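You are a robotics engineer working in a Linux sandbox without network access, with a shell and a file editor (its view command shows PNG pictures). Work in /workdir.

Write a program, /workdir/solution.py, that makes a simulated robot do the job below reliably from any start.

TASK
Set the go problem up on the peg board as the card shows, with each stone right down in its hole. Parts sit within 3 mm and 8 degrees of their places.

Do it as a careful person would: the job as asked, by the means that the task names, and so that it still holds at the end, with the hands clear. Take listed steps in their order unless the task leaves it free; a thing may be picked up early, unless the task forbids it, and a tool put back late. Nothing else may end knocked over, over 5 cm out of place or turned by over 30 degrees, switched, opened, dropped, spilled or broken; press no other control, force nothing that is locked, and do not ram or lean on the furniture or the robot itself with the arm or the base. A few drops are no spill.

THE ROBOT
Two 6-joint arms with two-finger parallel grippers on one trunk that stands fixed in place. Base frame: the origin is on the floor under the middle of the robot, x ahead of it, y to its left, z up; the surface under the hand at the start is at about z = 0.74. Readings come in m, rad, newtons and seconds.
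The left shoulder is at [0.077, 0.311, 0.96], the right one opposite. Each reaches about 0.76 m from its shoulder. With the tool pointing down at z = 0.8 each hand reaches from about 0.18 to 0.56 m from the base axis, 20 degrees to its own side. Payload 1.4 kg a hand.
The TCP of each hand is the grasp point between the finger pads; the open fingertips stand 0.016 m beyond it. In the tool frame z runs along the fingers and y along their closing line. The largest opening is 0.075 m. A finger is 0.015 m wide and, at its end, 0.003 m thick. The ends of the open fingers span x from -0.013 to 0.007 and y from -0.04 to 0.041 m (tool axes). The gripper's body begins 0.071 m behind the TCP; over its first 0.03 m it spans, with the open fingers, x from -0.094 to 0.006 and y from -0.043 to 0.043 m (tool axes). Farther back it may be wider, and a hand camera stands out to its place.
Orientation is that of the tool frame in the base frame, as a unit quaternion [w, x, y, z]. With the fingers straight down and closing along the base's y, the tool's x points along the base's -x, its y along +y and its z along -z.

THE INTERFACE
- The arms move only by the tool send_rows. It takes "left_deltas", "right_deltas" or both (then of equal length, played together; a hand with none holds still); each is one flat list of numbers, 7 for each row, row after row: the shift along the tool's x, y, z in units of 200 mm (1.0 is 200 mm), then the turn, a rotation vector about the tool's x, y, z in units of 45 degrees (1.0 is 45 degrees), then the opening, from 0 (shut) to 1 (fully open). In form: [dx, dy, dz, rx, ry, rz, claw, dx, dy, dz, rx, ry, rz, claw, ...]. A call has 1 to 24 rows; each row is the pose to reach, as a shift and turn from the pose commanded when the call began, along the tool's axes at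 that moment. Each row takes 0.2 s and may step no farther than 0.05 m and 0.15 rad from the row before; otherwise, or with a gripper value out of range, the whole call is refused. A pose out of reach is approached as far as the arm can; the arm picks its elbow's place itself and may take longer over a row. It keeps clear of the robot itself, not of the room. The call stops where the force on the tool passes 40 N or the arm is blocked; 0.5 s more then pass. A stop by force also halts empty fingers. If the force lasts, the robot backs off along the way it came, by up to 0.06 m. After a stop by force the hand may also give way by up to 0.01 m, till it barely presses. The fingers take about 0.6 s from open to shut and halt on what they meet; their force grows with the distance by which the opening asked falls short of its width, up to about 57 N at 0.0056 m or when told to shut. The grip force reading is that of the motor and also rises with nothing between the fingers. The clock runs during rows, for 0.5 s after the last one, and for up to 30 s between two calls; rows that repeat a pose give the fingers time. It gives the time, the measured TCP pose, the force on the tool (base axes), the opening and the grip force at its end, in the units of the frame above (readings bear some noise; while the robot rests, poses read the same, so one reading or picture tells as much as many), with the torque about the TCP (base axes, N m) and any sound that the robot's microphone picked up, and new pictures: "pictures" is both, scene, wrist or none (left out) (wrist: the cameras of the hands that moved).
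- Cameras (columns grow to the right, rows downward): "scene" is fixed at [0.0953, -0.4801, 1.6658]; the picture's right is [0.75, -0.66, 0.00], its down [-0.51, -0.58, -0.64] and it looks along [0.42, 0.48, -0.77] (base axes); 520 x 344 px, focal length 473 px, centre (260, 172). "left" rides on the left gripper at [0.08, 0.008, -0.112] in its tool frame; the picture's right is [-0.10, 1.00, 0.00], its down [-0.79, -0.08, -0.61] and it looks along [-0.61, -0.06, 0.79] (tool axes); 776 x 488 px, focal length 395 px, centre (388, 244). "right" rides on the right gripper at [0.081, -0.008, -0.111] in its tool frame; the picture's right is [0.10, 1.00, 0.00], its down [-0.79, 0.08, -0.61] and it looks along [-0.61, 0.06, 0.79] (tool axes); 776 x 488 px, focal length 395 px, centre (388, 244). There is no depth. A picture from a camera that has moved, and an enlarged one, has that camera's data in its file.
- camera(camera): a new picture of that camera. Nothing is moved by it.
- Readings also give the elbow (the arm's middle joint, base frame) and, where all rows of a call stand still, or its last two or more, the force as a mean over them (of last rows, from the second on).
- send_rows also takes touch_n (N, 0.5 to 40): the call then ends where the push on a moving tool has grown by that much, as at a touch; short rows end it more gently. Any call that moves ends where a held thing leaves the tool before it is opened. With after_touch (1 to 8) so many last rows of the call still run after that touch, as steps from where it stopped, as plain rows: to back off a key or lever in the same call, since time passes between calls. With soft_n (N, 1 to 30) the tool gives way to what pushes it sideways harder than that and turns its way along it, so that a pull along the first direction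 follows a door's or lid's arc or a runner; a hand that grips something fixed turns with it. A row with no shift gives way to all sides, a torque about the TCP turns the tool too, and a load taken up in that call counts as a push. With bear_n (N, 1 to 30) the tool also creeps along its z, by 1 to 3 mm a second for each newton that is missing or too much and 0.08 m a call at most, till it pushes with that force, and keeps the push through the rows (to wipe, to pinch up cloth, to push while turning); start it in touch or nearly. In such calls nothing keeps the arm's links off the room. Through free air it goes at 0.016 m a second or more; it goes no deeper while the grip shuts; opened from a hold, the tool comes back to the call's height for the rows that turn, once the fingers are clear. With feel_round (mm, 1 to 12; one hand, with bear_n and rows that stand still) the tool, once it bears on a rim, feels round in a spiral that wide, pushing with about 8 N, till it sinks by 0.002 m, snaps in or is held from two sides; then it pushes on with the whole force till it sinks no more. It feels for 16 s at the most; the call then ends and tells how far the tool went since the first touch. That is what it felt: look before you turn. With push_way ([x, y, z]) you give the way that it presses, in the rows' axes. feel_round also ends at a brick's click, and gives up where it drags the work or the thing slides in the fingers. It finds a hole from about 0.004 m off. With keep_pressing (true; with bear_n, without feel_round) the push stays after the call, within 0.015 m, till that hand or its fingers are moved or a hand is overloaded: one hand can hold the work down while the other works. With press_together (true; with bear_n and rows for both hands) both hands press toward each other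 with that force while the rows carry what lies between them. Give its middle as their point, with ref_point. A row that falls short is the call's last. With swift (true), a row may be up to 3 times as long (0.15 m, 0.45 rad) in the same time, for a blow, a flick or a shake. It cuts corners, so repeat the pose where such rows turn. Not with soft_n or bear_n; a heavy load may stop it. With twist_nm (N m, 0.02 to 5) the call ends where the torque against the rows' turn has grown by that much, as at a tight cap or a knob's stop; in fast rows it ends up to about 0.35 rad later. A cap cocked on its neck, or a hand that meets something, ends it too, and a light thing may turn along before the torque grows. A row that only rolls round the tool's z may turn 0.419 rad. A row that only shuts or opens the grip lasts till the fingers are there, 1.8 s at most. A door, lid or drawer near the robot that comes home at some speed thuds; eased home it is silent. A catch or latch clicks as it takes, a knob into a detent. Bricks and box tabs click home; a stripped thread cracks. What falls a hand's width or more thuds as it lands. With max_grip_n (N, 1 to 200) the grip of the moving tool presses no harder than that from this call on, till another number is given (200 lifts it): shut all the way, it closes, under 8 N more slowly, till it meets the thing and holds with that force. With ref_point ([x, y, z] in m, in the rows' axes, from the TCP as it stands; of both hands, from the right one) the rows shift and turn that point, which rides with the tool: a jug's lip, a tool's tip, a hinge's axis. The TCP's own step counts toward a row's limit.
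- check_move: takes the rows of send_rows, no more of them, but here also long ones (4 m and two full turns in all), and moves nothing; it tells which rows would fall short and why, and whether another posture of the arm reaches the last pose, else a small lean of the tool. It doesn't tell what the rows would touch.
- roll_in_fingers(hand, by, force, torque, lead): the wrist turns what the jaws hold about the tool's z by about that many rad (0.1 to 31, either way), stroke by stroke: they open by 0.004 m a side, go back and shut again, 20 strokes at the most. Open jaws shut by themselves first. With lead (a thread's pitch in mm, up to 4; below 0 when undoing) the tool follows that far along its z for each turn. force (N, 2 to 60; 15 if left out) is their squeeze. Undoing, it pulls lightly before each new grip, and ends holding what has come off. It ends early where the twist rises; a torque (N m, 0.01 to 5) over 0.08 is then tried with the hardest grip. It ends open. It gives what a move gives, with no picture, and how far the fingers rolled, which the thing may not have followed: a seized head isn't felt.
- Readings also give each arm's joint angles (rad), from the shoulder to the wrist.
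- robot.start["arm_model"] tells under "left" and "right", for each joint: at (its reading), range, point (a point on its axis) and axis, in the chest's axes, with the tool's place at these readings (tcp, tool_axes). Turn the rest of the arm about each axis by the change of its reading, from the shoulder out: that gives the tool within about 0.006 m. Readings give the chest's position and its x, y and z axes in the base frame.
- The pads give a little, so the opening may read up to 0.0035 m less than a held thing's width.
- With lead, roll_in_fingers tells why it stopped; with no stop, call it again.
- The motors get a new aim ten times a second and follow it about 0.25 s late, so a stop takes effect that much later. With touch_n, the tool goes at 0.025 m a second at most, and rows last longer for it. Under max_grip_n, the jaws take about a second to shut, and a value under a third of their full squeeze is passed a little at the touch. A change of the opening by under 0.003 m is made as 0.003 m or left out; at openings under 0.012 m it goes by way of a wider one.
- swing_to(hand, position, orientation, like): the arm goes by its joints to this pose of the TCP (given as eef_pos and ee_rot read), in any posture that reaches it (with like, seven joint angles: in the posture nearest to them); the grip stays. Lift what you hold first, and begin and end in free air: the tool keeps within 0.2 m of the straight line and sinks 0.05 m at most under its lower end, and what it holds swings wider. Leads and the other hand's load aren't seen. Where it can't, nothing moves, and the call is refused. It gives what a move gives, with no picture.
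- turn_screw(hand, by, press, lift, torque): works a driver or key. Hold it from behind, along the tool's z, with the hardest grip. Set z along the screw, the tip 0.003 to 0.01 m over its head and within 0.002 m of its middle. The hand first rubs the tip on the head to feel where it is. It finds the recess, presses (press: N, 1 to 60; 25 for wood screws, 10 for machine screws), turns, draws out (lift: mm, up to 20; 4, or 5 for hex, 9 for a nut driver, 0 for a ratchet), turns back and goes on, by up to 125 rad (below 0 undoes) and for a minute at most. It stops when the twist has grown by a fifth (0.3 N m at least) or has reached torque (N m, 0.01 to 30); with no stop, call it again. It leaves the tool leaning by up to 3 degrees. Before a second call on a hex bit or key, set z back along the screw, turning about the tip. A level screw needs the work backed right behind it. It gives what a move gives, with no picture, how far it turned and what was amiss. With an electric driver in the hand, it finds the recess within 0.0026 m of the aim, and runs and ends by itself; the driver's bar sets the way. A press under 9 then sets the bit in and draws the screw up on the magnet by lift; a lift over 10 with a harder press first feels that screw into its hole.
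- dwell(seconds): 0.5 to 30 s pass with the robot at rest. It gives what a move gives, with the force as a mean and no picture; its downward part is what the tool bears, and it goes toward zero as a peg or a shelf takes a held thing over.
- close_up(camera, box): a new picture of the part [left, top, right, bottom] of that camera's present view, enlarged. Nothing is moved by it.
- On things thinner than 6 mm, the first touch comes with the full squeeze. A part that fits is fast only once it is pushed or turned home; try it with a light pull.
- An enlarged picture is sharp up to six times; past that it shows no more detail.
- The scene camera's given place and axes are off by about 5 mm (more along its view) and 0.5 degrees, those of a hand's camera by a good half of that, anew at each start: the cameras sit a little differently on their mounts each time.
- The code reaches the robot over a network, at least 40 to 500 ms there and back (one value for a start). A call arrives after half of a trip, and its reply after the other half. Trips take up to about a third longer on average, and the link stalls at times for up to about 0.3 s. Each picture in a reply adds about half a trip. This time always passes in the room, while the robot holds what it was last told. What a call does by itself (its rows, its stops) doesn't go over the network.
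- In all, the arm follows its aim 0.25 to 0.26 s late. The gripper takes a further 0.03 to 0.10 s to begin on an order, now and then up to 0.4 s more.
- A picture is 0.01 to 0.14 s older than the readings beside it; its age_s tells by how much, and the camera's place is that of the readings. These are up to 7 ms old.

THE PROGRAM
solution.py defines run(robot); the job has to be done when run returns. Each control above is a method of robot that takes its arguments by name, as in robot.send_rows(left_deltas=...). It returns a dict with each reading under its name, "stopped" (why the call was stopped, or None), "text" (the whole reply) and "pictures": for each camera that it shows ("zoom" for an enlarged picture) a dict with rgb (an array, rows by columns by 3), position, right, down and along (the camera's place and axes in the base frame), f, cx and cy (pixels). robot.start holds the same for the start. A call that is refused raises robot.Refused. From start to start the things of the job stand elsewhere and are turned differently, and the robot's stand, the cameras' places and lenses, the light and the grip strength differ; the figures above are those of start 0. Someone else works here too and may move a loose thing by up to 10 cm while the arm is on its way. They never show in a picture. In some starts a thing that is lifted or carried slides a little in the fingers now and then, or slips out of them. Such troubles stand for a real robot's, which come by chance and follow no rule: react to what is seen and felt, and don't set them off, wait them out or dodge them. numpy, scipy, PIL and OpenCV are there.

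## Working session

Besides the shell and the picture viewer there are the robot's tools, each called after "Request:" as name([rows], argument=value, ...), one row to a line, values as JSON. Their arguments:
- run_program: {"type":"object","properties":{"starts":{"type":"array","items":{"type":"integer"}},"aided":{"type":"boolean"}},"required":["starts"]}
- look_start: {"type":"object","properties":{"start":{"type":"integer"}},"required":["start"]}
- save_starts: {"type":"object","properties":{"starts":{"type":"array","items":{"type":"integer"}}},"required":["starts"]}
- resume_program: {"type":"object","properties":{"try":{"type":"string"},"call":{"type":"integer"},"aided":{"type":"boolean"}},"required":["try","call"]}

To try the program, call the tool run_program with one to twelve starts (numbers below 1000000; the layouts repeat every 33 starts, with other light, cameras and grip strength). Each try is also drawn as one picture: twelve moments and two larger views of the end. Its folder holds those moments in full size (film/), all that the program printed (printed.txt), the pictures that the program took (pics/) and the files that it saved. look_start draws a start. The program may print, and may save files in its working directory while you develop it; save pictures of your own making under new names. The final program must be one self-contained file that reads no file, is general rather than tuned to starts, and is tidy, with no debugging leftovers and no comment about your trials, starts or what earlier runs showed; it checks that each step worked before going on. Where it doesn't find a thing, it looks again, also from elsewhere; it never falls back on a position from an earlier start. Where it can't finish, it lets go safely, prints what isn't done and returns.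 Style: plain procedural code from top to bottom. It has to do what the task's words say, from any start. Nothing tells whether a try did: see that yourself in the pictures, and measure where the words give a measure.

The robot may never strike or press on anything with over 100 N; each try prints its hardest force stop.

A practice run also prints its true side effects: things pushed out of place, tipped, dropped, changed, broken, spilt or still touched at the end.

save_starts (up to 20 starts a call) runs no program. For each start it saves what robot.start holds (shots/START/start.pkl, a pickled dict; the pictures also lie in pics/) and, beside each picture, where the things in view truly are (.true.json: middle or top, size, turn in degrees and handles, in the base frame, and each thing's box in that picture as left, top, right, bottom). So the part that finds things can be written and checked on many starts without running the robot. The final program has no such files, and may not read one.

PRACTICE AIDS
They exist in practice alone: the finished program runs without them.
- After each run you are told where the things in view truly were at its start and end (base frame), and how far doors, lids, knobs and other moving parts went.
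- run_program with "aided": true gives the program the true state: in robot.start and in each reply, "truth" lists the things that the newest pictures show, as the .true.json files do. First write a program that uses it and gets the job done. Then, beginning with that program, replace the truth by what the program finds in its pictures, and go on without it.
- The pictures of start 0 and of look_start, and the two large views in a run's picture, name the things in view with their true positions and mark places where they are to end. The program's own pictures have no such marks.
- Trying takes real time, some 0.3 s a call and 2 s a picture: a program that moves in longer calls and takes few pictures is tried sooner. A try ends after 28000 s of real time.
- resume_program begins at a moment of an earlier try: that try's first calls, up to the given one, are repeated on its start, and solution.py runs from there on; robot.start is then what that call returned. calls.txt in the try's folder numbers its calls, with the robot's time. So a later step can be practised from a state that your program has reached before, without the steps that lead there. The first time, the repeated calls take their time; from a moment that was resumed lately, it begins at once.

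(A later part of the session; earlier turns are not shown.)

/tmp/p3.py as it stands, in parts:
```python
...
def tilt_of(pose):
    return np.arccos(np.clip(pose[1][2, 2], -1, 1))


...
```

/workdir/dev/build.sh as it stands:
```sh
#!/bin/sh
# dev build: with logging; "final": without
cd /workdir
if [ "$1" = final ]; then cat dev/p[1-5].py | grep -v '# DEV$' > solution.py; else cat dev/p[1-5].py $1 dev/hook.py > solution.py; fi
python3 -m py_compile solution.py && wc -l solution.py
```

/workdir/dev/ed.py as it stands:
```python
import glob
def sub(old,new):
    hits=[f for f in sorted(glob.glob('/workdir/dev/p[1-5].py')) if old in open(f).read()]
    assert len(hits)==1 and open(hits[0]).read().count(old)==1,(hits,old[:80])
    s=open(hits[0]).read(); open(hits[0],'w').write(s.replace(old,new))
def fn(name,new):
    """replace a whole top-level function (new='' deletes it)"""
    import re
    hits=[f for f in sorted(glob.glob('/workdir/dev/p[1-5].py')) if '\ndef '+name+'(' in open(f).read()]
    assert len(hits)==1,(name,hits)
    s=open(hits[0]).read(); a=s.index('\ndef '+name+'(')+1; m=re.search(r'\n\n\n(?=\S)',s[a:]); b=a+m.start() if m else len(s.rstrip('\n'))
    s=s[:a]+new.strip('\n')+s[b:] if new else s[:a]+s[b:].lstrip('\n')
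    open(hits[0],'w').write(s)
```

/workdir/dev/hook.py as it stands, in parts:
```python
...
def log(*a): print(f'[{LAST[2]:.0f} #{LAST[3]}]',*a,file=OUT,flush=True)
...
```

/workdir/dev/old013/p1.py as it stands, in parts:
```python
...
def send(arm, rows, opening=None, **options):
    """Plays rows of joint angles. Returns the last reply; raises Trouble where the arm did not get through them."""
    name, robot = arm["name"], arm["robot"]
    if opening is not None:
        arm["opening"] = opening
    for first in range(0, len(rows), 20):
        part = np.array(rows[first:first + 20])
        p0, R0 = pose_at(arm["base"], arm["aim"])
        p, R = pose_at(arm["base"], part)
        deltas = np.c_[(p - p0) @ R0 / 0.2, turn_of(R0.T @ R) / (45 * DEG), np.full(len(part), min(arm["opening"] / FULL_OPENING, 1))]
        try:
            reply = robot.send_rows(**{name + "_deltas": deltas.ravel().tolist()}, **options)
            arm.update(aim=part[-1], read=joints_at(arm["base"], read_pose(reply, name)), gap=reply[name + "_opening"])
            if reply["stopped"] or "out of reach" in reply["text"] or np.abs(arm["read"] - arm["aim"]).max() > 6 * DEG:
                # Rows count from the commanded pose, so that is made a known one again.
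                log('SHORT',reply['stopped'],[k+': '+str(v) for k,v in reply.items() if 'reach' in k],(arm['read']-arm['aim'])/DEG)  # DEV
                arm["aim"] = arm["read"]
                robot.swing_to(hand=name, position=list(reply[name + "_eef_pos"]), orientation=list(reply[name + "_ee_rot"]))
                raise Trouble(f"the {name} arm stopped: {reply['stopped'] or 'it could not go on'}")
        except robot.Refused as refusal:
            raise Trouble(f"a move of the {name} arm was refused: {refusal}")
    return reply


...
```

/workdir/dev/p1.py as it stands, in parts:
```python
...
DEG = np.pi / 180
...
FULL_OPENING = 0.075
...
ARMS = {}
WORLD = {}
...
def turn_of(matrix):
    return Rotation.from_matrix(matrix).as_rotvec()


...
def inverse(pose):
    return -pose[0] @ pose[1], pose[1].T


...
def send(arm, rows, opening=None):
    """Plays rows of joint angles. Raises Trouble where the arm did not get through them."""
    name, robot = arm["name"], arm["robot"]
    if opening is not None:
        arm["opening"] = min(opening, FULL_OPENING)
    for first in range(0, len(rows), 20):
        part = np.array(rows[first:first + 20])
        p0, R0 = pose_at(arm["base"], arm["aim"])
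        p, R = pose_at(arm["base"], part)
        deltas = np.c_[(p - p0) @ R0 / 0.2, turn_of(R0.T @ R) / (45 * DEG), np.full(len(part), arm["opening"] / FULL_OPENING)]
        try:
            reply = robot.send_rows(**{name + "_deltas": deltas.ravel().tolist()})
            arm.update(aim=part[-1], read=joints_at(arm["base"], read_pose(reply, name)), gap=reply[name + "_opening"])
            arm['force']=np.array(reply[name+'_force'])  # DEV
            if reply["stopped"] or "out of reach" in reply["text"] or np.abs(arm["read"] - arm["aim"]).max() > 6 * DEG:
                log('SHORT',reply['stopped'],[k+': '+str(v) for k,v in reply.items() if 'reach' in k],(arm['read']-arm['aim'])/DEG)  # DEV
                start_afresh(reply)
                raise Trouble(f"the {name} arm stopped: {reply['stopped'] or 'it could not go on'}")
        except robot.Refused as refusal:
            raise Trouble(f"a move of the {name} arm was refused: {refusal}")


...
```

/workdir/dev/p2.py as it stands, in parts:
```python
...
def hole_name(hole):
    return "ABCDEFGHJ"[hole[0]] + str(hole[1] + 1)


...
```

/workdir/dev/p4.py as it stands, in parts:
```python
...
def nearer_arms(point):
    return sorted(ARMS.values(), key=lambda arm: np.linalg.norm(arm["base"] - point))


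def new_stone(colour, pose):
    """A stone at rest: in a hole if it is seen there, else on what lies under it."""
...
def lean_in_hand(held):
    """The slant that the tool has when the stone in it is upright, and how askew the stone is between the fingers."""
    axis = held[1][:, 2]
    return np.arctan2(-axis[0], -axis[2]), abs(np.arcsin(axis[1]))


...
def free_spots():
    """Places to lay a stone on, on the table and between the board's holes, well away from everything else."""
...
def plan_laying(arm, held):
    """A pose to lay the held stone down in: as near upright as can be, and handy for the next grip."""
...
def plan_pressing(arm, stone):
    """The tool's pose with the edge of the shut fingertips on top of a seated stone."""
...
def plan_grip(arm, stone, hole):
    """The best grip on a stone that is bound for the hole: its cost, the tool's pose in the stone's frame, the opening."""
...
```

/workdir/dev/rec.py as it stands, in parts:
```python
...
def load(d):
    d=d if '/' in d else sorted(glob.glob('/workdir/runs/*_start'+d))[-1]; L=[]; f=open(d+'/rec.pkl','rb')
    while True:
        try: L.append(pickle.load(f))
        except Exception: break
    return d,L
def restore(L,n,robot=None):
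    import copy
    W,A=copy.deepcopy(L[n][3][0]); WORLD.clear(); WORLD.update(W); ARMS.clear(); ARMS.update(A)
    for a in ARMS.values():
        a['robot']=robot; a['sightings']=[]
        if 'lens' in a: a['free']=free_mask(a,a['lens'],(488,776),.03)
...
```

```bash
cd /workdir; cat > dev/e_lay.py <<'EOF'
exec(open('/workdir/dev/rec.py').read())
for s,n in (('73',211),('73',1066),('77',489),('86',98),('84',212),('84',244),('84',570)):
    d,L=load('/workdir/runs/013_start'+s); restore(L,n)
    for a in ARMS.values(): a['lag']=np.zeros(6)
    arm=[a for a in ARMS.values() if a['held']][0]
    t=time.time(); c,R=plan_laying(arm,arm['held']['pose']); tool=R@arm['held']['pose'][1].T
    print(s,n,arm['name'],'lean',np.array(lean_in_hand(arm['held']['pose']))/DEG,'at',c,'tilt %.0f slant %.0f'%(tilt_of((c,R))/DEG,np.arccos(-tool[2,2])/DEG),'spots',len(free_spots()),'%.1fs'%(time.time()-t))
    st=new_stone('black',(c,R)); WORLD['stones'].append(st)
    for a in ARMS.values():
        t=time.time(); cost,g,gap=plan_grip(a,st,(3,2)); print('     next',a['name'],'%.2f'%cost,g and np.array(lean_in_hand(inverse(g)))/DEG,'%.1fs'%(time.time()-t))
d,L=load('/workdir/runs/013_start71'); restore(L,800)
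for st in WORLD['stones']:
    if st['hole']:
        a=nearer_arms(st['pose'][0])[0]; p,R=plan_pressing(a,st); print(hole_name(st['hole']),a['name'],'%.0f'%(np.arccos(-R[2,2])/DEG),end='; ')
EOF
python3 dev/e_lay.py
```

```text
73 211 right lean [-77.5   0. ] at [ 0.38  -0.105  0.77 ] tilt 59 slant 19 spots 130 0.3s
     next left 1.62 [72.5  0. ] 0.3s
     next right 0.39 [27.5  0. ] 0.3s
73 1066 right lean [23.458  0.131] at [ 0.378 -0.133  0.77 ] tilt 59 slant 36 spots 107 0.2s
     next left 1.65 [82.5  0. ] 0.4s
     next right 0.41 [27.5  0. ] 0.4s
77 489 right lean [-72.5   0. ] at [ 0.381 -0.119  0.77 ] tilt 59 slant 14 spots 129 0.3s
     next left 1.64 [-37.5   0. ] 0.4s
     next right 0.41 [27.5  0. ] 0.4s
86 98 left lean [-57.783   0.004] at [0.398 0.026 0.77 ] tilt 59 slant 1 spots 128 0.3s
     next left 0.39 [27.5  0. ] 0.4s
     next right 1.61 [-47.5   0. ] 0.4s
84 212 left lean [122.5   0. ] at [0.36 0.16 0.75] tilt 123 slant 1 spots 143 0.4s
     next left 1.73 [-92.5   0. ] 0.4s
     next right 3.07 [147.5   0. ] 0.4s
84 244 left lean [92.5  0. ] at [0.411 0.048 0.77 ] tilt 59 slant 34 spots 143 0.7s
     next left 1.61 [67.5  0. ] 0.3s
     next right 0.42 [32.5  0. ] 0.4s
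84 570 left lean [-157.5    0. ] at [0.32 0.16 0.75] tilt 123 slant 35 spots 135 0.9s
     next left 1.74 [-92.5   0. ] 0.3s
     next right 3.05 [142.5   0. ] 0.4s
B4 left 10; C3 left 10; D3 left 10; E2 right 10; B2 left 20; E1 right 10; C4 left 10; E3 right 10; C5 left 20; E4 right 10; F2 right 10; B6 left 20; G3 right 10; 
```

```bash
cd /workdir; dev/build.sh
```

```text
1781 solution.py
```

Request:
run_program(starts=[99,101,104,106,107,109,110,111,112,113,117,119])

```text
start 99: the program ran to its end; ended at 1 s after 3 calls; force stops 0; side effects: none; picture: runs/015_start99/film.png
truly, at the start (base frame, m): go board middle [0.524, -0.03, 0.75], turned -92.0 degrees; black go stone middle [0.491, 0.263, 0.762], turned 101.0 degrees; black go stone middle [0.5, 0.22, 0.762], turned 101.0 degrees; black go stone middle [0.534, 0.271, 0.762], turned 101.0 degrees; black go stone middle [0.543, 0.228, 0.762], turned 101.0 degrees; black go stone middle [0.578, 0.28, 0.762], turned 101.0 degrees; black go stone middle [0.586, 0.237, 0.762], turned 101.0 degrees; white go stone middle [0.455, -0.229, 0.762], turned 90.0 degrees; white go stone middle [0.435, -0.325, 0.752], turned -104.0 degrees; white go stone middle [0.499, -0.229, 0.762], turned 90.0 degrees; white go stone middle [0.499, -0.273, 0.762], turned 90.0 degrees; white go stone middle [0.543, -0.229, 0.762], turned 90.0 degrees; white go stone middle [0.543, -0.273, 0.762], turned 90.0 degrees; white go stone middle [0.587, -0.23, 0.762], turned 90.0 degrees; black stone rack middle [0.56, 0.254, 0.75], turned -79.0 degrees; white stone rack middle [0.521, -0.251, 0.75], turned -90.0 degrees
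truly, at the end (base frame, m): go board middle [0.524, -0.03, 0.75], turned -92.0 degrees; black go stone middle [0.491, 0.263, 0.762], turned 101.0 degrees; black go stone middle [0.5, 0.22, 0.762], turned 101.0 degrees; black go stone middle [0.534, 0.271, 0.762], turned 101.0 degrees; black go stone middle [0.543, 0.228, 0.762], turned 101.0 degrees; black go stone middle [0.578, 0.28, 0.762], turned 101.0 degrees; black go stone middle [0.586, 0.237, 0.762], turned 101.0 degrees; white go stone middle [0.455, -0.229, 0.762], turned 90.0 degrees; white go stone middle [0.435, -0.325, 0.752], turned -104.0 degrees; white go stone middle [0.499, -0.229, 0.762], turned 90.0 degrees; white go stone middle [0.499, -0.273, 0.762], turned 90.0 degrees; white go stone middle [0.543, -0.229, 0.762], turned 90.0 degrees; white go stone middle [0.543, -0.273, 0.762], turned 90.0 degrees; white go stone middle [0.587, -0.23, 0.762], turned 90.0 degrees; black stone rack middle [0.56, 0.254, 0.75], turned -79.0 degrees; white stone rack middle [0.521, -0.251, 0.75], turned -90.0 degrees
a move of the right arm was refused: 1.0013333333333334 is not a number from 0 to 1
a move of the left arm was refused: 1.0013333333333334 is not a number from 0 to 1
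a move of the right arm was refused: 1.0013333333333334 is not a number from 0 to 1
not done: no stone is set

start 101: the program crashed; ended at 853 s after 459 calls; force stops 0; side effects: go white2 is still touched; picture: runs/015_start101/film.png
truly, at the start (base frame, m): go board middle [0.565, -0.051, 0.75], turned -92.0 degrees; black go stone middle [0.487, 0.202, 0.762], turned 88.0 degrees; black go stone middle [0.485, 0.158, 0.762], turned 88.0 degrees; black go stone middle [0.531, 0.2, 0.762], turned 88.0 degrees; black go stone middle [0.529, 0.156, 0.762], turned 88.0 degrees; black go stone middle [0.575, 0.199, 0.762], turned 88.0 degrees; black go stone middle [0.573, 0.155, 0.762], turned 88.0 degrees; white go stone middle [0.494, -0.322, 0.762], turned 107.0 degrees; white go stone middle [0.507, -0.364, 0.762], turned 107.0 degrees; white go stone middle [0.536, -0.309, 0.762], turned 107.0 degrees; white go stone middle [0.549, -0.351, 0.762], turned 107.0 degrees; white go stone middle [0.574, -0.219, 0.752], turned 144.0 degrees; white go stone middle [0.591, -0.338, 0.762], turned 107.0 degrees; white go stone middle [0.621, -0.283, 0.762], turned 107.0 degrees; black stone rack middle [0.552, 0.178, 0.75], turned -92.0 degrees
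truly, at the end (base frame, m): go board middle [0.565, -0.051, 0.75], turned -92.0 degrees; black go stone middle [0.446, -0.047, 0.761], turned 93.0 degrees; black go stone middle [0.539, 0.039, 0.761], turned 64.0 degrees; black go stone middle [0.507, -0.019, 0.761], turned 86.0 degrees; black go stone middle [0.508, 0.011, 0.761], turned 131.0 degrees; black go stone middle [0.476, -0.048, 0.761], turned 42.0 degrees; black go stone middle [0.479, 0.042, 0.761], turned 64.0 degrees; white go stone middle [0.537, 0.01, 0.761], turned 113.0 degrees; white go stone middle [0.473, -0.079, 0.774], turned -68.0 degrees; white go stone middle [0.536, -0.309, 0.762], turned 107.0 degrees; white go stone middle [0.535, -0.05, 0.761], turned -171.0 degrees; white go stone middle [0.599, 0.037, 0.761], turned -9.0 degrees; white go stone middle [0.505, -0.049, 0.761], turned 120.0 degrees; white go stone middle [0.568, 0.009, 0.761], turned 135.0 degrees; white stone rack middle [0.564, -0.323, 0.75], turned -73.0 degrees; black stone rack middle [0.552, 0.178, 0.75], turned -92.0 degrees
Traceback (most recent call last):
  File "solution.py", line 1780, in run
    try: return _run(Spy(robot))
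                ~~~~^^^^^^^^^^^^
  File "solution.py", line 1736, in run
    set_problem_up()
    ~~~~~~~~~~~~~~^^
  File "solution.py", line 1708, in set_problem_up
    put_away(arm, hole)
    ~~~~~~~~^^^^^^^^^^^
  File "solution.py", line 1582, in put_away
    if LEAST_LEAN - 8 * DEG < lean < 48 * DEG and askew < 20 * DEG and set_in(arm, place):
                                                                       ~~~~~~^^^^^^^^^^^^
  File "solution.py", line 1529, in set_in
    ready = hover_over(arm, hole)
  File "solution.py", line 1483, in hover_over
    log('NOT EXACT',view['on_board'] is not None)  # DEV
                    ~~~~^^^^^^^^^^^^
KeyError: 'on_board'

start 104: the program ran to its end; ended at 858 s after 539 calls; force stops 0; side effects: none; picture: runs/015_start104/film.png
truly, at the start (base frame, m): go board middle [0.509, -0.021, 0.75], turned -84.0 degrees; black go stone middle [0.431, 0.271, 0.762], turned 92.0 degrees; black go stone middle [0.433, 0.227, 0.762], turned 92.0 degrees; black go stone middle [0.475, 0.273, 0.762], turned 92.0 degrees; black go stone middle [0.487, 0.147, 0.747], turned 44.0 degrees; black go stone middle [0.519, 0.274, 0.762], turned 92.0 degrees; black go stone middle [0.521, 0.23, 0.762], turned 92.0 degrees; white go stone middle [0.456, -0.238, 0.762], turned 90.0 degrees; white go stone middle [0.424, -0.319, 0.752], turned 90.0 degrees; white go stone middle [0.5, -0.238, 0.762], turned 90.0 degrees; white go stone middle [0.5, -0.282, 0.762], turned 90.0 degrees; white go stone middle [0.544, -0.238, 0.762], turned 90.0 degrees; white go stone middle [0.544, -0.282, 0.762], turned 90.0 degrees; white go stone middle [0.588, -0.238, 0.762], turned 90.0 degrees; white stone rack middle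 [0.522, -0.26, 0.75], turned -90.0 degrees; black stone rack middle [0.498, 0.252, 0.75], turned -88.0 degrees
truly, at the end (base frame, m): go board middle [0.509, -0.021, 0.75], turned -84.0 degrees; black go stone middle [0.447, 0.002, 0.761], turned 49.0 degrees; black go stone middle [0.443, 0.032, 0.761], turned 98.0 degrees; black go stone middle [0.391, -0.035, 0.761], turned -6.0 degrees; black go stone middle [0.41, 0.058, 0.761], turned -61.0 degrees; black go stone middle [0.42, -0.031, 0.761], turned 9.0 degrees; black go stone middle [0.47, 0.065, 0.761], turned 24.0 degrees; white go stone middle [0.473, 0.035, 0.761], turned 128.0 degrees; white go stone middle [0.529, 0.072, 0.761], turned 84.0 degrees; white go stone middle [0.502, 0.038, 0.761], turned 179.0 degrees; white go stone middle [0.423, -0.061, 0.761], turned -114.0 degrees; white go stone middle [0.45, -0.028, 0.761], turned -169.0 degrees; white go stone middle [0.457, -0.087, 0.761], turned 97.0 degrees; white go stone middle [0.48, -0.025, 0.761], turned 96.0 degrees; black stone rack middle [0.498, 0.252, 0.75], turned -88.0 degrees; white stone rack middle [0.522, -0.26, 0.75], turned -90.0 degrees
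the problem is set up

start 106: the program ran to its end; ended at 892 s after 545 calls; force stops 0; side effects: none; picture: runs/015_start106/film.png
truly, at the start (base frame, m): go board middle [0.493, -0.067, 0.75], turned -92.0 degrees; black go stone middle [0.425, 0.187, 0.762], turned 91.0 degrees; black go stone middle [0.426, 0.143, 0.762], turned 91.0 degrees; black go stone middle [0.443, 0.221, 0.752], turned -30.0 degrees; black go stone middle [0.47, 0.144, 0.762], turned 91.0 degrees; black go stone middle [0.513, 0.189, 0.762], turned 91.0 degrees; black go stone middle [0.514, 0.145, 0.762], turned 91.0 degrees; white go stone middle [0.436, -0.298, 0.762], turned 98.0 degrees; white go stone middle [0.428, -0.429, 0.747], turned 90.0 degrees; white go stone middle [0.48, -0.292, 0.762], turned 98.0 degrees; white go stone middle [0.486, -0.335, 0.762], turned 98.0 degrees; white go stone middle [0.526, -0.245, 0.749], turned 14.0 degrees; white go stone middle [0.529, -0.33, 0.762], turned 98.0 degrees; white go stone middle [0.567, -0.28, 0.762], turned 98.0 degrees; white stone rack middle [0.505, -0.311, 0.75], turned -82.0 degrees; black stone rack middle [0.492, 0.166, 0.75], turned -89.0 degrees
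truly, at the end (base frame, m): go board middle [0.493, -0.067, 0.75], turned -92.0 degrees; black go stone middle [0.373, -0.062, 0.761], turned 12.0 degrees; black go stone middle [0.435, -0.004, 0.761], turned 145.0 degrees; black go stone middle [0.407, 0.027, 0.761], turned -100.0 degrees; black go stone middle [0.467, 0.025, 0.761], turned 135.0 degrees; black go stone middle [0.403, -0.063, 0.761], turned 29.0 degrees; black go stone middle [0.434, -0.034, 0.761], turned 37.0 degrees; white go stone middle [0.495, -0.006, 0.761], turned 161.0 degrees; white go stone middle [0.465, -0.005, 0.761], turned 105.0 degrees; white go stone middle [0.433, -0.064, 0.761], turned 97.0 degrees; white go stone middle [0.402, -0.093, 0.761], turned -136.0 degrees; white go stone middle [0.526, 0.023, 0.761], turned -8.0 degrees; white go stone middle [0.43, -0.124, 0.761], turned 172.0 degrees; white go stone middle [0.463, -0.065, 0.761], turned 23.0 degrees; white stone rack middle [0.504, -0.311, 0.75], turned -83.0 degrees; black stone rack middle [0.492, 0.167, 0.75], turned -89.0 degrees
the problem is set up

start 107: the program ran to its end; ended at 1061 s after 591 calls; force stops 0; side effects: none; picture: runs/015_start107/film.png
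truly, at the start (base frame, m): go board middle [0.547, -0.023, 0.75], turned -90.0 degrees; black go stone middle [0.433, 0.253, 0.762], turned 79.0 degrees; black go stone middle [0.425, 0.21, 0.762], turned 79.0 degrees; black go stone middle [0.483, 0.329, 0.747], turned -59.0 degrees; black go stone middle [0.468, 0.202, 0.762], turned 79.0 degrees; black go stone middle [0.52, 0.237, 0.762], turned 79.0 degrees; black go stone middle [0.512, 0.194, 0.762], turned 79.0 degrees; white go stone middle [0.456, -0.238, 0.762], turned 90.0 degrees; white go stone middle [0.434, -0.316, 0.752], turned -96.0 degrees; white go stone middle [0.493, -0.203, 0.751], turned -62.0 degrees; white go stone middle [0.5, -0.282, 0.762], turned 90.0 degrees; white go stone middle [0.544, -0.238, 0.762], turned 90.0 degrees; white go stone middle [0.544, -0.282, 0.762], turned 90.0 degrees; white go stone middle [0.588, -0.238, 0.762], turned 90.0 degrees; white stone rack middle [0.522, -0.26, 0.75], turned -90.0 degrees; black stone rack middle [0.494, 0.219, 0.75], turned -101.0 degrees
truly, at the end (base frame, m): go board middle [0.547, -0.023, 0.75], turned -90.0 degrees; black go stone middle [0.487, 0.006, 0.761], turned -48.0 degrees; black go stone middle [0.517, 0.066, 0.761], turned -25.0 degrees; black go stone middle [0.427, -0.024, 0.761], turned 52.0 degrees; black go stone middle [0.457, -0.025, 0.761], turned 5.0 degrees; black go stone middle [0.487, 0.036, 0.761], turned 98.0 degrees; black go stone middle [0.456, 0.066, 0.761], turned 104.0 degrees; white go stone middle [0.487, -0.084, 0.761], turned 78.0 degrees; white go stone middle [0.517, 0.036, 0.761], turned -90.0 degrees; white go stone middle [0.576, 0.067, 0.761], turned 23.0 degrees; white go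 stone middle [0.517, -0.024, 0.761], turned 65.0 degrees; white go stone middle [0.546, 0.037, 0.761], turned 124.0 degrees; white go stone middle [0.457, -0.054, 0.761], turned -142.0 degrees; white go stone middle [0.487, -0.024, 0.761], turned 137.0 degrees; white stone rack middle [0.523, -0.26, 0.75], turned -90.0 degrees; black stone rack middle [0.495, 0.22, 0.75], turned -101.0 degrees
the problem is set up

start 109: the program ran to its end; ended at 1 s after 3 calls; force stops 0; side effects: none; picture: runs/015_start109/film.png
truly, at the start (base frame, m): go board middle [0.526, -0.022, 0.75], turned -89.0 degrees; black go stone middle [0.456, 0.242, 0.762], turned 90.0 degrees; black go stone middle [0.418, 0.168, 0.752], turned -165.0 degrees; black go stone middle [0.485, 0.276, 0.752], turned 8.0 degrees; black go stone middle [0.473, 0.161, 0.752], turned -155.0 degrees; black go stone middle [0.544, 0.242, 0.762], turned 90.0 degrees; black go stone middle [0.528, 0.163, 0.752], turned -101.0 degrees; white go stone middle [0.457, -0.235, 0.762], turned 89.0 degrees; white go stone middle [0.448, -0.336, 0.752], turned -106.0 degrees; white go stone middle [0.501, -0.235, 0.762], turned 89.0 degrees; white go stone middle [0.5, -0.279, 0.762], turned 89.0 degrees; white go stone middle [0.539, -0.192, 0.751], turned -118.0 degrees; white go stone middle [0.544, -0.28, 0.762], turned 89.0 degrees; white go stone middle [0.589, -0.237, 0.762], turned 89.0 degrees; black stone rack middle [0.522, 0.22, 0.75], turned -90.0 degrees; white stone rack middle [0.522, -0.258, 0.75], turned -91.0 degrees
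truly, at the end (base frame, m): go board middle [0.526, -0.022, 0.75], turned -89.0 degrees; black go stone middle [0.456, 0.242, 0.762], turned 90.0 degrees; black go stone middle [0.418, 0.168, 0.752], turned -165.0 degrees; black go stone middle [0.485, 0.276, 0.752], turned 8.0 degrees; black go stone middle [0.473, 0.161, 0.752], turned -155.0 degrees; black go stone middle [0.544, 0.242, 0.762], turned 90.0 degrees; black go stone middle [0.528, 0.163, 0.752], turned -101.0 degrees; white go stone middle [0.457, -0.235, 0.762], turned 89.0 degrees; white go stone middle [0.448, -0.336, 0.752], turned -106.0 degrees; white go stone middle [0.501, -0.235, 0.762], turned 89.0 degrees; white go stone middle [0.5, -0.279, 0.762], turned 89.0 degrees; white go stone middle [0.539, -0.192, 0.751], turned -118.0 degrees; white go stone middle [0.544, -0.28, 0.762], turned 89.0 degrees; white go stone middle [0.589, -0.237, 0.762], turned 89.0 degrees; black stone rack middle [0.522, 0.22, 0.75], turned -90.0 degrees; white stone rack middle [0.522, -0.258, 0.75], turned -91.0 degrees
a move of the right arm was refused: 1.0013333333333334 is not a number from 0 to 1
a move of the left arm was refused: 1.0013333333333334 is not a number from 0 to 1
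a move of the right arm was refused: 1.0013333333333334 is not a number from 0 to 1
not done: no stone is set

start 110: the program ran to its end; ended at 1251 s after 702 calls; force stops 0; side effects: none; picture: runs/015_start110/film.png
truly, at the start (base frame, m): go board middle [0.502, -0.014, 0.75], turned -91.0 degrees; black go stone middle [0.408, 0.225, 0.752], turned -117.0 degrees; black go stone middle [0.465, 0.201, 0.762], turned 93.0 degrees; black go stone middle [0.497, 0.3, 0.752], turned -15.0 degrees; black go stone middle [0.509, 0.204, 0.762], turned 93.0 degrees; black go stone middle [0.55, 0.25, 0.762], turned 93.0 degrees; black go stone middle [0.553, 0.206, 0.762], turned 93.0 degrees; white go stone middle [0.456, -0.238, 0.762], turned 90.0 degrees; white go stone middle [0.439, -0.314, 0.752], turned 139.0 degrees; white go stone middle [0.5, -0.238, 0.762], turned 90.0 degrees; white go stone middle [0.545, -0.197, 0.749], turned 21.0 degrees; white go stone middle [0.544, -0.282, 0.762], turned 90.0 degrees; white go stone middle [0.588, -0.238, 0.762], turned 90.0 degrees; white stone rack middle [0.522, -0.26, 0.75], turned -90.0 degrees; black stone rack middle [0.53, 0.227, 0.75], turned -87.0 degrees
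truly, at the end (base frame, m): go board middle [0.502, -0.014, 0.75], turned -91.0 degrees; black go stone middle [0.414, 0.078, 0.761], turned 74.0 degrees; black go stone middle [0.443, 0.047, 0.761], turned 144.0 degrees; black go stone middle [0.474, 0.077, 0.761], turned -91.0 degrees; black go stone middle [0.443, 0.017, 0.761], turned -59.0 degrees; black go stone middle [0.412, -0.012, 0.761], turned 143.0 degrees; black go stone middle [0.382, -0.011, 0.761], turned -29.0 degrees; white go stone middle [0.503, 0.046, 0.761], turned 141.0 degrees; white go stone middle [0.473, 0.047, 0.761], turned 110.0 degrees; white go stone middle [0.442, -0.013, 0.761], turned 134.0 degrees; white go stone middle [0.411, -0.042, 0.761], turned 157.0 degrees; white go stone middle [0.533, 0.076, 0.761], turned 14.0 degrees; white go stone middle [0.44, -0.073, 0.761], turned 104.0 degrees; white go stone middle [0.472, -0.013, 0.761], turned 155.0 degrees; white stone rack middle [0.523, -0.26, 0.75], turned -90.0 degrees; black stone rack middle [0.529, 0.227, 0.75], turned -87.0 degrees
the problem is set up

start 111: the program ran to its end; ended at 0 s after 3 calls; force stops 0; side effects: none; picture: runs/015_start111/film.png
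truly, at the start (base frame, m): go board middle [0.542, -0.005, 0.75], turned -89.0 degrees; black go stone middle [0.42, 0.255, 0.752], turned -100.0 degrees; black go stone middle [0.459, 0.197, 0.762], turned 95.0 degrees; black go stone middle [0.498, 0.245, 0.762], turned 95.0 degrees; black go stone middle [0.502, 0.201, 0.762], turned 95.0 degrees; black go stone middle [0.527, 0.338, 0.749], turned -156.0 degrees; black go stone middle [0.546, 0.205, 0.762], turned 95.0 degrees; white go stone middle [0.431, -0.245, 0.762], turned 95.0 degrees; white go stone middle [0.434, -0.289, 0.762], turned 95.0 degrees; white go stone middle [0.475, -0.242, 0.762], turned 95.0 degrees; white go stone middle [0.478, -0.286, 0.762], turned 95.0 degrees; white go stone middle [0.504, -0.187, 0.752], turned -86.0 degrees; white go stone middle [0.522, -0.282, 0.762], turned 95.0 degrees; white go stone middle [0.562, -0.235, 0.762], turned 95.0 degrees; white stone rack middle [0.498, -0.262, 0.75], turned -85.0 degrees; black stone rack middle [0.522, 0.225, 0.75], turned -85.0 degrees
truly, at the end (base frame, m): go board middle [0.542, -0.005, 0.75], turned -89.0 degrees; black go stone middle [0.42, 0.255, 0.752], turned -100.0 degrees; black go stone middle [0.459, 0.197, 0.762], turned 95.0 degrees; black go stone middle [0.498, 0.245, 0.762], turned 95.0 degrees; black go stone middle [0.502, 0.201, 0.762], turned 95.0 degrees; black go stone middle [0.527, 0.338, 0.749], turned -156.0 degrees; black go stone middle [0.546, 0.205, 0.762], turned 95.0 degrees; white go stone middle [0.431, -0.245, 0.762], turned 95.0 degrees; white go stone middle [0.434, -0.289, 0.762], turned 95.0 degrees; white go stone middle [0.475, -0.242, 0.762], turned 95.0 degrees; white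 go stone middle [0.478, -0.286, 0.762], turned 95.0 degrees; white go stone middle [0.504, -0.187, 0.752], turned -86.0 degrees; white go stone middle [0.522, -0.282, 0.762], turned 95.0 degrees; white go stone middle [0.562, -0.235, 0.762], turned 95.0 degrees; white stone rack middle [0.498, -0.262, 0.75], turned -85.0 degrees; black stone rack middle [0.522, 0.225, 0.75], turned -85.0 degrees
a move of the right arm was refused: 1.0013333333333334 is not a number from 0 to 1
a move of the left arm was refused: 1.0013333333333334 is not a number from 0 to 1
a move of the right arm was refused: 1.0013333333333334 is not a number from 0 to 1
not done: no stone is set

start 112: the program ran to its end; ended at 1023 s after 528 calls; force stops 0; side effects: none; picture: runs/015_start112/film.png
truly, at the start (base frame, m): go board middle [0.521, -0.002, 0.75], turned -90.0 degrees; black go stone middle [0.505, 0.267, 0.762], turned 97.0 degrees; black go stone middle [0.511, 0.224, 0.762], turned 97.0 degrees; black go stone middle [0.549, 0.273, 0.762], turned 97.0 degrees; black go stone middle [0.554, 0.229, 0.762], turned 97.0 degrees; black go stone middle [0.593, 0.278, 0.762], turned 97.0 degrees; black go stone middle [0.598, 0.234, 0.762], turned 97.0 degrees; white go stone middle [0.447, -0.265, 0.762], turned 102.0 degrees; white go stone middle [0.456, -0.308, 0.762], turned 102.0 degrees; white go stone middle [0.49, -0.256, 0.762], turned 102.0 degrees; white go stone middle [0.499, -0.299, 0.762], turned 102.0 degrees; white go stone middle [0.505, -0.166, 0.752], turned -2.0 degrees; white go stone middle [0.542, -0.29, 0.762], turned 102.0 degrees; white go stone middle [0.576, -0.238, 0.762], turned 102.0 degrees; white stone rack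 middle [0.516, -0.273, 0.75], turned -78.0 degrees; black stone rack middle [0.574, 0.253, 0.75], turned -83.0 degrees
truly, at the end (base frame, m): go board middle [0.521, -0.002, 0.75], turned -90.0 degrees; black go stone middle [0.461, 0.058, 0.761], turned 113.0 degrees; black go stone middle [0.431, 0.088, 0.761], turned 59.0 degrees; black go stone middle [0.401, -0.002, 0.761], turned 133.0 degrees; black go stone middle [0.492, 0.088, 0.761], turned 23.0 degrees; black go stone middle [0.431, -0.002, 0.761], turned 68.0 degrees; black go stone middle [0.461, 0.028, 0.761], turned 60.0 degrees; white go stone middle [0.491, 0.058, 0.761], turned 115.0 degrees; white go stone middle [0.461, -0.062, 0.761], turned -30.0 degrees; white go stone middle [0.521, 0.058, 0.761], turned 118.0 degrees; white go stone middle [0.431, -0.032, 0.761], turned 139.0 degrees; white go stone middle [0.551, 0.088, 0.761], turned 15.0 degrees; white go stone middle [0.491, -0.002, 0.761], turned 140.0 degrees; white go stone middle [0.461, -0.002, 0.761], turned 170.0 degrees; white stone rack middle [0.516, -0.273, 0.75], turned -78.0 degrees; black stone rack middle [0.573, 0.255, 0.75], turned -83.0 degrees
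the problem is set up

start 113: the program ran to its end; ended at 1072 s after 604 calls; force stops 0; side effects: none; picture: runs/015_start113/film.png
truly, at the start (base frame, m): go board middle [0.526, -0.138, 0.75], turned -92.0 degrees; black go stone middle [0.411, 0.146, 0.752], turned 103.0 degrees; black go stone middle [0.467, 0.087, 0.762], turned 87.0 degrees; black go stone middle [0.503, 0.228, 0.747], turned -33.0 degrees; black go stone middle [0.511, 0.085, 0.762], turned 87.0 degrees; black go stone middle [0.557, 0.127, 0.762], turned 87.0 degrees; black go stone middle [0.555, 0.083, 0.762], turned 87.0 degrees; white go stone middle [0.456, -0.338, 0.762], turned 90.0 degrees; white go stone middle [0.442, -0.416, 0.752], turned 156.0 degrees; white go stone middle [0.5, -0.338, 0.762], turned 90.0 degrees; white go stone middle [0.5, -0.382, 0.762], turned 90.0 degrees; white go stone middle [0.544, -0.338, 0.762], turned 90.0 degrees; white go stone middle [0.544, -0.382, 0.762], turned 90.0 degrees; white go stone middle [0.588, -0.338, 0.762], turned 90.0 degrees; white stone rack middle [0.522, -0.36, 0.75], turned -90.0 degrees; black stone rack middle [0.534, 0.106, 0.75], turned -93.0 degrees
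truly, at the end (base frame, m): go board middle [0.526, -0.138, 0.75], turned -92.0 degrees; black go stone middle [0.439, -0.046, 0.761], turned 179.0 degrees; black go stone middle [0.467, -0.106, 0.761], turned -8.0 degrees; black go stone middle [0.499, -0.047, 0.761], turned 58.0 degrees; black go stone middle [0.406, -0.135, 0.761], turned 99.0 degrees; black go stone middle [0.436, -0.135, 0.761], turned 75.0 degrees; black go stone middle [0.468, -0.077, 0.761], turned 39.0 degrees; white go stone middle [0.498, -0.077, 0.761], turned -115.0 degrees; white go stone middle [0.559, -0.049, 0.761], turned -95.0 degrees; white go stone middle [0.528, -0.078, 0.761], turned 131.0 degrees; white go stone middle [0.435, -0.165, 0.761], turned 179.0 degrees; white go stone middle [0.466, -0.136, 0.761], turned -10.0 degrees; white go stone middle [0.464, -0.197, 0.761], turned 140.0 degrees; white go stone middle [0.496, -0.137, 0.761], turned 21.0 degrees; white stone rack middle [0.522, -0.358, 0.75], turned -90.0 degrees
the problem is set up

start 117: the program ran to its end; ended at 1398 s after 743 calls; force stops 0; side effects: none; picture: runs/015_start117/film.png
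truly, at the start (base frame, m): go board middle [0.507, -0.067, 0.75], turned -95.0 degrees; black go stone middle [0.388, 0.166, 0.752], turned 156.0 degrees; black go stone middle [0.473, 0.152, 0.762], turned 101.0 degrees; black go stone middle [0.508, 0.204, 0.762], turned 101.0 degrees; black go stone middle [0.469, 0.103, 0.748], turned -134.0 degrees; black go stone middle [0.551, 0.212, 0.762], turned 101.0 degrees; black go stone middle [0.559, 0.169, 0.762], turned 101.0 degrees; white go stone middle [0.437, -0.298, 0.762], turned 98.0 degrees; white go stone middle [0.443, -0.342, 0.762], turned 98.0 degrees; white go stone middle [0.48, -0.292, 0.762], turned 98.0 degrees; white go stone middle [0.499, -0.37, 0.752], turned 134.0 degrees; white go stone middle [0.524, -0.287, 0.762], turned 98.0 degrees; white go stone middle [0.53, -0.33, 0.762], turned 98.0 degrees; white go stone middle [0.567, -0.281, 0.762], turned 98.0 degrees; white stone rack middle [0.505, -0.311, 0.75], turned -82.0 degrees; black stone rack middle [0.534, 0.186, 0.75], turned -79.0 degrees
truly, at the end (base frame, m): go board middle [0.507, -0.067, 0.75], turned -95.0 degrees; black go stone middle [0.425, 0.03, 0.761], turned -80.0 degrees; black go stone middle [0.417, -0.06, 0.761], turned 141.0 degrees; black go stone middle [0.45, -0.033, 0.761], turned 37.0 degrees; black go stone middle [0.484, 0.025, 0.761], turned 140.0 degrees; black go stone middle [0.387, -0.058, 0.761], turned 43.0 degrees; black go stone middle [0.452, -0.003, 0.761], turned 74.0 degrees; white go stone middle [0.482, -0.005, 0.761], turned 115.0 degrees; white go stone middle [0.442, -0.122, 0.761], turned 33.0 degrees; white go stone middle [0.477, -0.065, 0.761], turned 94.0 degrees;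 white go stone middle [0.544, 0.02, 0.761], turned -92.0 degrees; white go stone middle [0.512, -0.007, 0.761], turned 68.0 degrees; white go stone middle [0.414, -0.09, 0.761], turned 159.0 degrees; white go stone middle [0.447, -0.062, 0.761], turned 23.0 degrees; white stone rack middle [0.505, -0.311, 0.75], turned -82.0 degrees; black stone rack middle [0.536, 0.188, 0.75], turned -79.0 degrees
the right arm stopped: stopped in row 3 (right hand): the held thing left the tool; the commanded pose is now the measured one
the problem is set up

start 119: the program ran to its end; ended at 945 s after 553 calls; force stops 0; side effects: none; picture: runs/015_start119/film.png
truly, at the start (base frame, m): go board middle [0.484, -0.071, 0.75], turned -87.0 degrees; black go stone middle [0.423, 0.229, 0.762], turned 91.0 degrees; black go stone middle [0.424, 0.185, 0.762], turned 91.0 degrees; black go stone middle [0.467, 0.229, 0.762], turned 91.0 degrees; black go stone middle [0.468, 0.185, 0.762], turned 91.0 degrees; black go stone middle [0.511, 0.23, 0.762], turned 91.0 degrees; black go stone middle [0.517, 0.094, 0.749], turned -165.0 degrees; white go stone middle [0.444, -0.282, 0.762], turned 89.0 degrees; white go stone middle [0.443, -0.326, 0.762], turned 89.0 degrees; white go stone middle [0.488, -0.283, 0.762], turned 89.0 degrees; white go stone middle [0.487, -0.327, 0.762], turned 89.0 degrees; white go stone middle [0.532, -0.283, 0.762], turned 89.0 degrees; white go stone middle [0.531, -0.327, 0.762], turned 89.0 degrees; white go stone middle [0.576, -0.284, 0.762], turned 89.0 degrees; black stone rack middle [0.49, 0.208, 0.75], turned -89.0 degrees; white stone rack middle [0.51, -0.305, 0.75], turned -91.0 degrees
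truly, at the end (base frame, m): go board middle [0.484, -0.071, 0.75], turned -87.0 degrees; black go stone middle [0.422, -0.044, 0.761], turned 109.0 degrees; black go stone middle [0.449, 0.017, 0.761], turned 1.0 degrees; black go stone middle [0.394, -0.076, 0.761], turned 161.0 degrees; black go stone middle [0.421, -0.015, 0.761], turned 83.0 degrees; black go stone middle [0.364, -0.078, 0.761], turned -23.0 degrees; black go stone middle [0.389, 0.014, 0.761], turned 55.0 degrees; white go stone middle [0.509, 0.021, 0.761], turned 108.0 degrees; white go stone middle [0.453, -0.073, 0.761], turned -173.0 degrees; white go stone middle [0.45, -0.013, 0.761], turned 36.0 degrees; white go stone middle [0.395, -0.106, 0.761], turned 37.0 degrees; white go stone middle [0.48, -0.012, 0.761], turned 155.0 degrees; white go stone middle [0.427, -0.134, 0.761], turned 135.0 degrees; white go stone middle [0.423, -0.075, 0.761], turned 106.0 degrees; white stone rack middle [0.508, -0.305, 0.75], turned -90.0 degrees; black stone rack middle [0.489, 0.208, 0.75], turned -90.0 degrees
the problem is set up
```

```bash
cd /workdir; cat > /tmp/edit3.py <<'EOF'
import sys; sys.path.insert(0,'/workdir/dev')
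from ed import *
sub('''arm["opening"] = min(opening, FULL_OPENING)''','''arm["opening"] = opening''')
sub('''        deltas = np.c_[(p - p0) @ R0 / 0.2, turn_of(R0.T @ R) / (45 * DEG), np.full(len(part), arm["opening"] / FULL_OPENING)]''',
'''        claw = np.full(len(part), np.clip(arm["opening"] / FULL_OPENING, 0, 1))
        deltas = np.c_[(p - p0) @ R0 / 0.2, turn_of(R0.T @ R) / (45 * DEG), claw]''')
sub('''log('NOT EXACT',view['on_board'] is not None)''','''log('NOT EXACT')''')
EOF
python3 /tmp/edit3.py
cat > dev/stat.sh <<'EOF'
#!/bin/sh
# usage: stat.sh 015
cd /workdir/runs
for d in $1_*; do f=$d/out.txt; [ -s $f ] || continue
echo "$d plans $(grep -c PLAN $f) grips $(grep -c 'grip miss' $f) hovers $(grep -c 'hover miss' $f) missed $(grep -c MISSED $f) press $(grep -c PRESS $f) lays $(grep -c 'lay at' $f) surveys $(grep -c '] survey' $f) inspects $(grep -c '] inspect' $f) notexact $(grep -c 'NOT EXACT' $f) troubles $(grep -c TROUBLE $f) seat $(grep 'seat off' $f | awk '{print $NF}' | sort -n | tail -2 | tr '\n' ' ')"
grep -h 'TROUBLE\|REFUSED\|Error' $f | cut -c1-130
done
EOF
chmod +x dev/stat.sh; dev/stat.sh 015; cd runs; grep -h -A12 'lay at' 015_*/out.txt | grep 'lay at\|inspect\|sink' | cut -c1-110 | awk '/lay at/{printf "\n%s",$0;next} /sink/{printf " | %s/%s",$4,$6;next} {sub(/.*-> /,"");printf " => %s",$0}'
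```

```text
015_start101 plans 13 grips 15 hovers 42 missed 0 press 0 lays 1 surveys 1 inspects 2 notexact 1 troubles 0 seat 0.7 0.8 
KeyError: 'on_board'
015_start104 plans 13 grips 18 hovers 42 missed 0 press 0 lays 0 surveys 2 inspects 4 notexact 0 troubles 0 seat 0.9 1.0 
015_start106 plans 14 grips 19 hovers 38 missed 0 press 0 lays 1 surveys 2 inspects 5 notexact 0 troubles 0 seat 0.9 1.0 
015_start107 plans 15 grips 17 hovers 39 missed 0 press 0 lays 1 surveys 3 inspects 6 notexact 0 troubles 0 seat 0.8 0.9 
015_start109 plans 0 grips 0 hovers 0 missed 0 press 0 lays 0 surveys 0 inspects 0 notexact 0 troubles 0 seat 
[0 #1] REFUSED send_rows 1.0013333333333334 is not a number from 0 to 1
[0 #2] REFUSED send_rows 1.0013333333333334 is not a number from 0 to 1
[0 #3] REFUSED send_rows 1.0013333333333334 is not a number from 0 to 1
015_start110 plans 17 grips 19 hovers 34 missed 0 press 0 lays 4 surveys 2 inspects 15 notexact 0 troubles 0 seat 0.7 0.7 
015_start111 plans 0 grips 0 hovers 0 missed 0 press 0 lays 0 surveys 0 inspects 0 notexact 0 troubles 0 seat 
[0 #1] REFUSED send_rows 1.0013333333333334 is not a number from 0 to 1
[0 #2] REFUSED send_rows 1.0013333333333334 is not a number from 0 to 1
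[0 #3] REFUSED send_rows 1.0013333333333334 is not a number from 0 to 1
015_start112 plans 15 grips 17 hovers 38 missed 0 press 0 lays 2 surveys 2 inspects 3 notexact 0 troubles 0 seat 0.9 1.0 
015_start113 plans 15 grips 20 hovers 43 missed 0 press 0 lays 2 surveys 2 inspects 5 notexact 0 troubles 0 seat 0.7 0.9 
015_start117 plans 18 grips 25 hovers 36 missed 0 press 0 lays 4 surveys 3 inspects 11 notexact 0 troubles 1 seat 0.7 0.8 
[986 #538] TROUBLE the right arm stopped: stopped in row 3 (right hand): the held thing left the tool; the commanded pose is now t
015_start119 plans 15 grips 18 hovers 41 missed 0 press 0 lays 3 surveys 2 inspects 3 notexact 0 troubles 0 seat 0.7 0.7 
015_start99 plans 0 grips 0 hovers 0 missed 0 press 0 lays 0 surveys 0 inspects 0 notexact 0 troubles 0 seat 
[0 #1] REFUSED send_rows 1.0013333333333334 is not a number from 0 to 1
[0 #2] REFUSED send_rows 1.0013333333333334 is not a number from 0 to 1
[0 #3] REFUSED send_rows 1.0013333333333334 is not a number from 0 to 1

[259 #111] lay at [ 0.32 -0.12  0.75] tilt 59 | 7.0/1.9 | -1.9/-1.6 => white [ 0.32  -0.12   0.749] tilt 58 match 0.49 pics/161_zoom.png
[304 #158] lay at [ 0.38  -0.104  0.77 ] tilt 59 | 7.0/-0.2 | 2.5/2.1 | -1.9/-1.6 => white [ 0.38  -0.104  0.769] tilt 58 match 0.48 pics/209_zoom.png
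[249 #118] lay at [ 0.32 -0.12  0.75] tilt 59 | 7.0/1.1 | 2.5/2.1 | -3.1/-2.6 => white [ 0.319 -0.118  0.749] tilt 58 match 0.44 pics/170_zoom.png
[409 #198] lay at [0.387 0.09  0.77 ] tilt 59 | 7.0/1.5 | 2.5/2.1 | -3.7/-2.9 => black [0.388 0.092 0.768] tilt 58 match 0.51 pics/254_zoom.png
[497 #255] lay at [ 0.384 -0.     0.77 ] tilt 123 | 7.0/1.9 | -1.9/-1.6 => black [0.385 0.002 0.768] tilt 122 match 0.55 pics/316_zoom.png
[565 #288] lay at [0.32 0.2  0.75] tilt 59 | 7.0/0.5 | 2.5/1.8 | -2.3/-1.8 => black [0.321 0.2   0.748] tilt 58 match 0.51 pics/349_zoom.png
[680 #351] lay at [ 0.381 -0.09   0.77 ] tilt 59 | 7.0/1.7 | 2.5/1.8 | -3.5/-2.4 => white [ 0.381 -0.089  0.769] tilt 58 match 0.48 pics/415_zoom.png
[234 #101] lay at [ 0.32 -0.12  0.75] tilt 123 | 7.0/2.7 | -2.7/-2.1 => white [ 0.316 -0.118  0.749] tilt 122 match 0.44 pics/151_zoom.png
[308 #134] lay at [0.417 0.104 0.77 ] tilt 59 | 7.0/2.2 | -2.2/-1.8 => white [0.418 0.105 0.769] tilt 58 match 0.51 pics/187_zoom.png
[271 #128] lay at [0.36 0.12 0.75] tilt 123 | 7.0/3.0 | -3.0/-2.6 => black [0.36  0.118 0.747] tilt 122 match 0.50 pics/180_zoom.png
[332 #160] lay at [0.36 0.16 0.75] tilt 59 | 7.0/0.8 | 2.5/1.7 | -2.5/-2.0 => black [0.361 0.161 0.748] tilt 58 match 0.52 pics/214_zoom.png
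[331 #156] lay at [0.411 0.047 0.769] tilt 90 | 7.0/1.2 | 2.5/1.8 | -3.0/-2.4 => black [0.412 0.047 0.767] tilt 91 match 0.54 pics/212_zoom.png
[401 #192] lay at [0.32 0.12 0.75] tilt 59 | 7.0/0.5 | 2.5/2.1 | -2.6/-2.2 => black [0.324 0.121 0.747] tilt 58 match 0.53 pics/250_zoom.png
[1122 #600] lay at [ 0.394 -0.162  0.77 ] tilt 123 | 7.0/2.9 | -2.9/-2.2 => white [ 0.389 -0.16   0.769] tilt 122 match 0.46 pics/675_zoom.p
[1185 #632] lay at [0.32 0.16 0.75] tilt 59 | 7.0/1.0 | 2.5/2.1 | -3.1/-2.5 => white [0.321 0.162 0.749] tilt 58 match 0.50 pics/708_zoom.png
[207 #101] lay at [0.399 0.024 0.77 ] tilt 59
[211 #104] lay at [0.429 0.026 0.77 ] tilt 59 | 7.0/2.9 | -2.9/-2.3 => black [0.43  0.026 0.767] tilt 90 match 0.52 pics/151_zoom.png
[272 #134] lay at [0.369 0.023 0.77 ] tilt 59 | 7.0/1.5 | 2.5/2.1 | -3.6/-3.1 => black [0.368 0.023 0.767] tilt 58 match 0.54 pics/184_zoom.png
```

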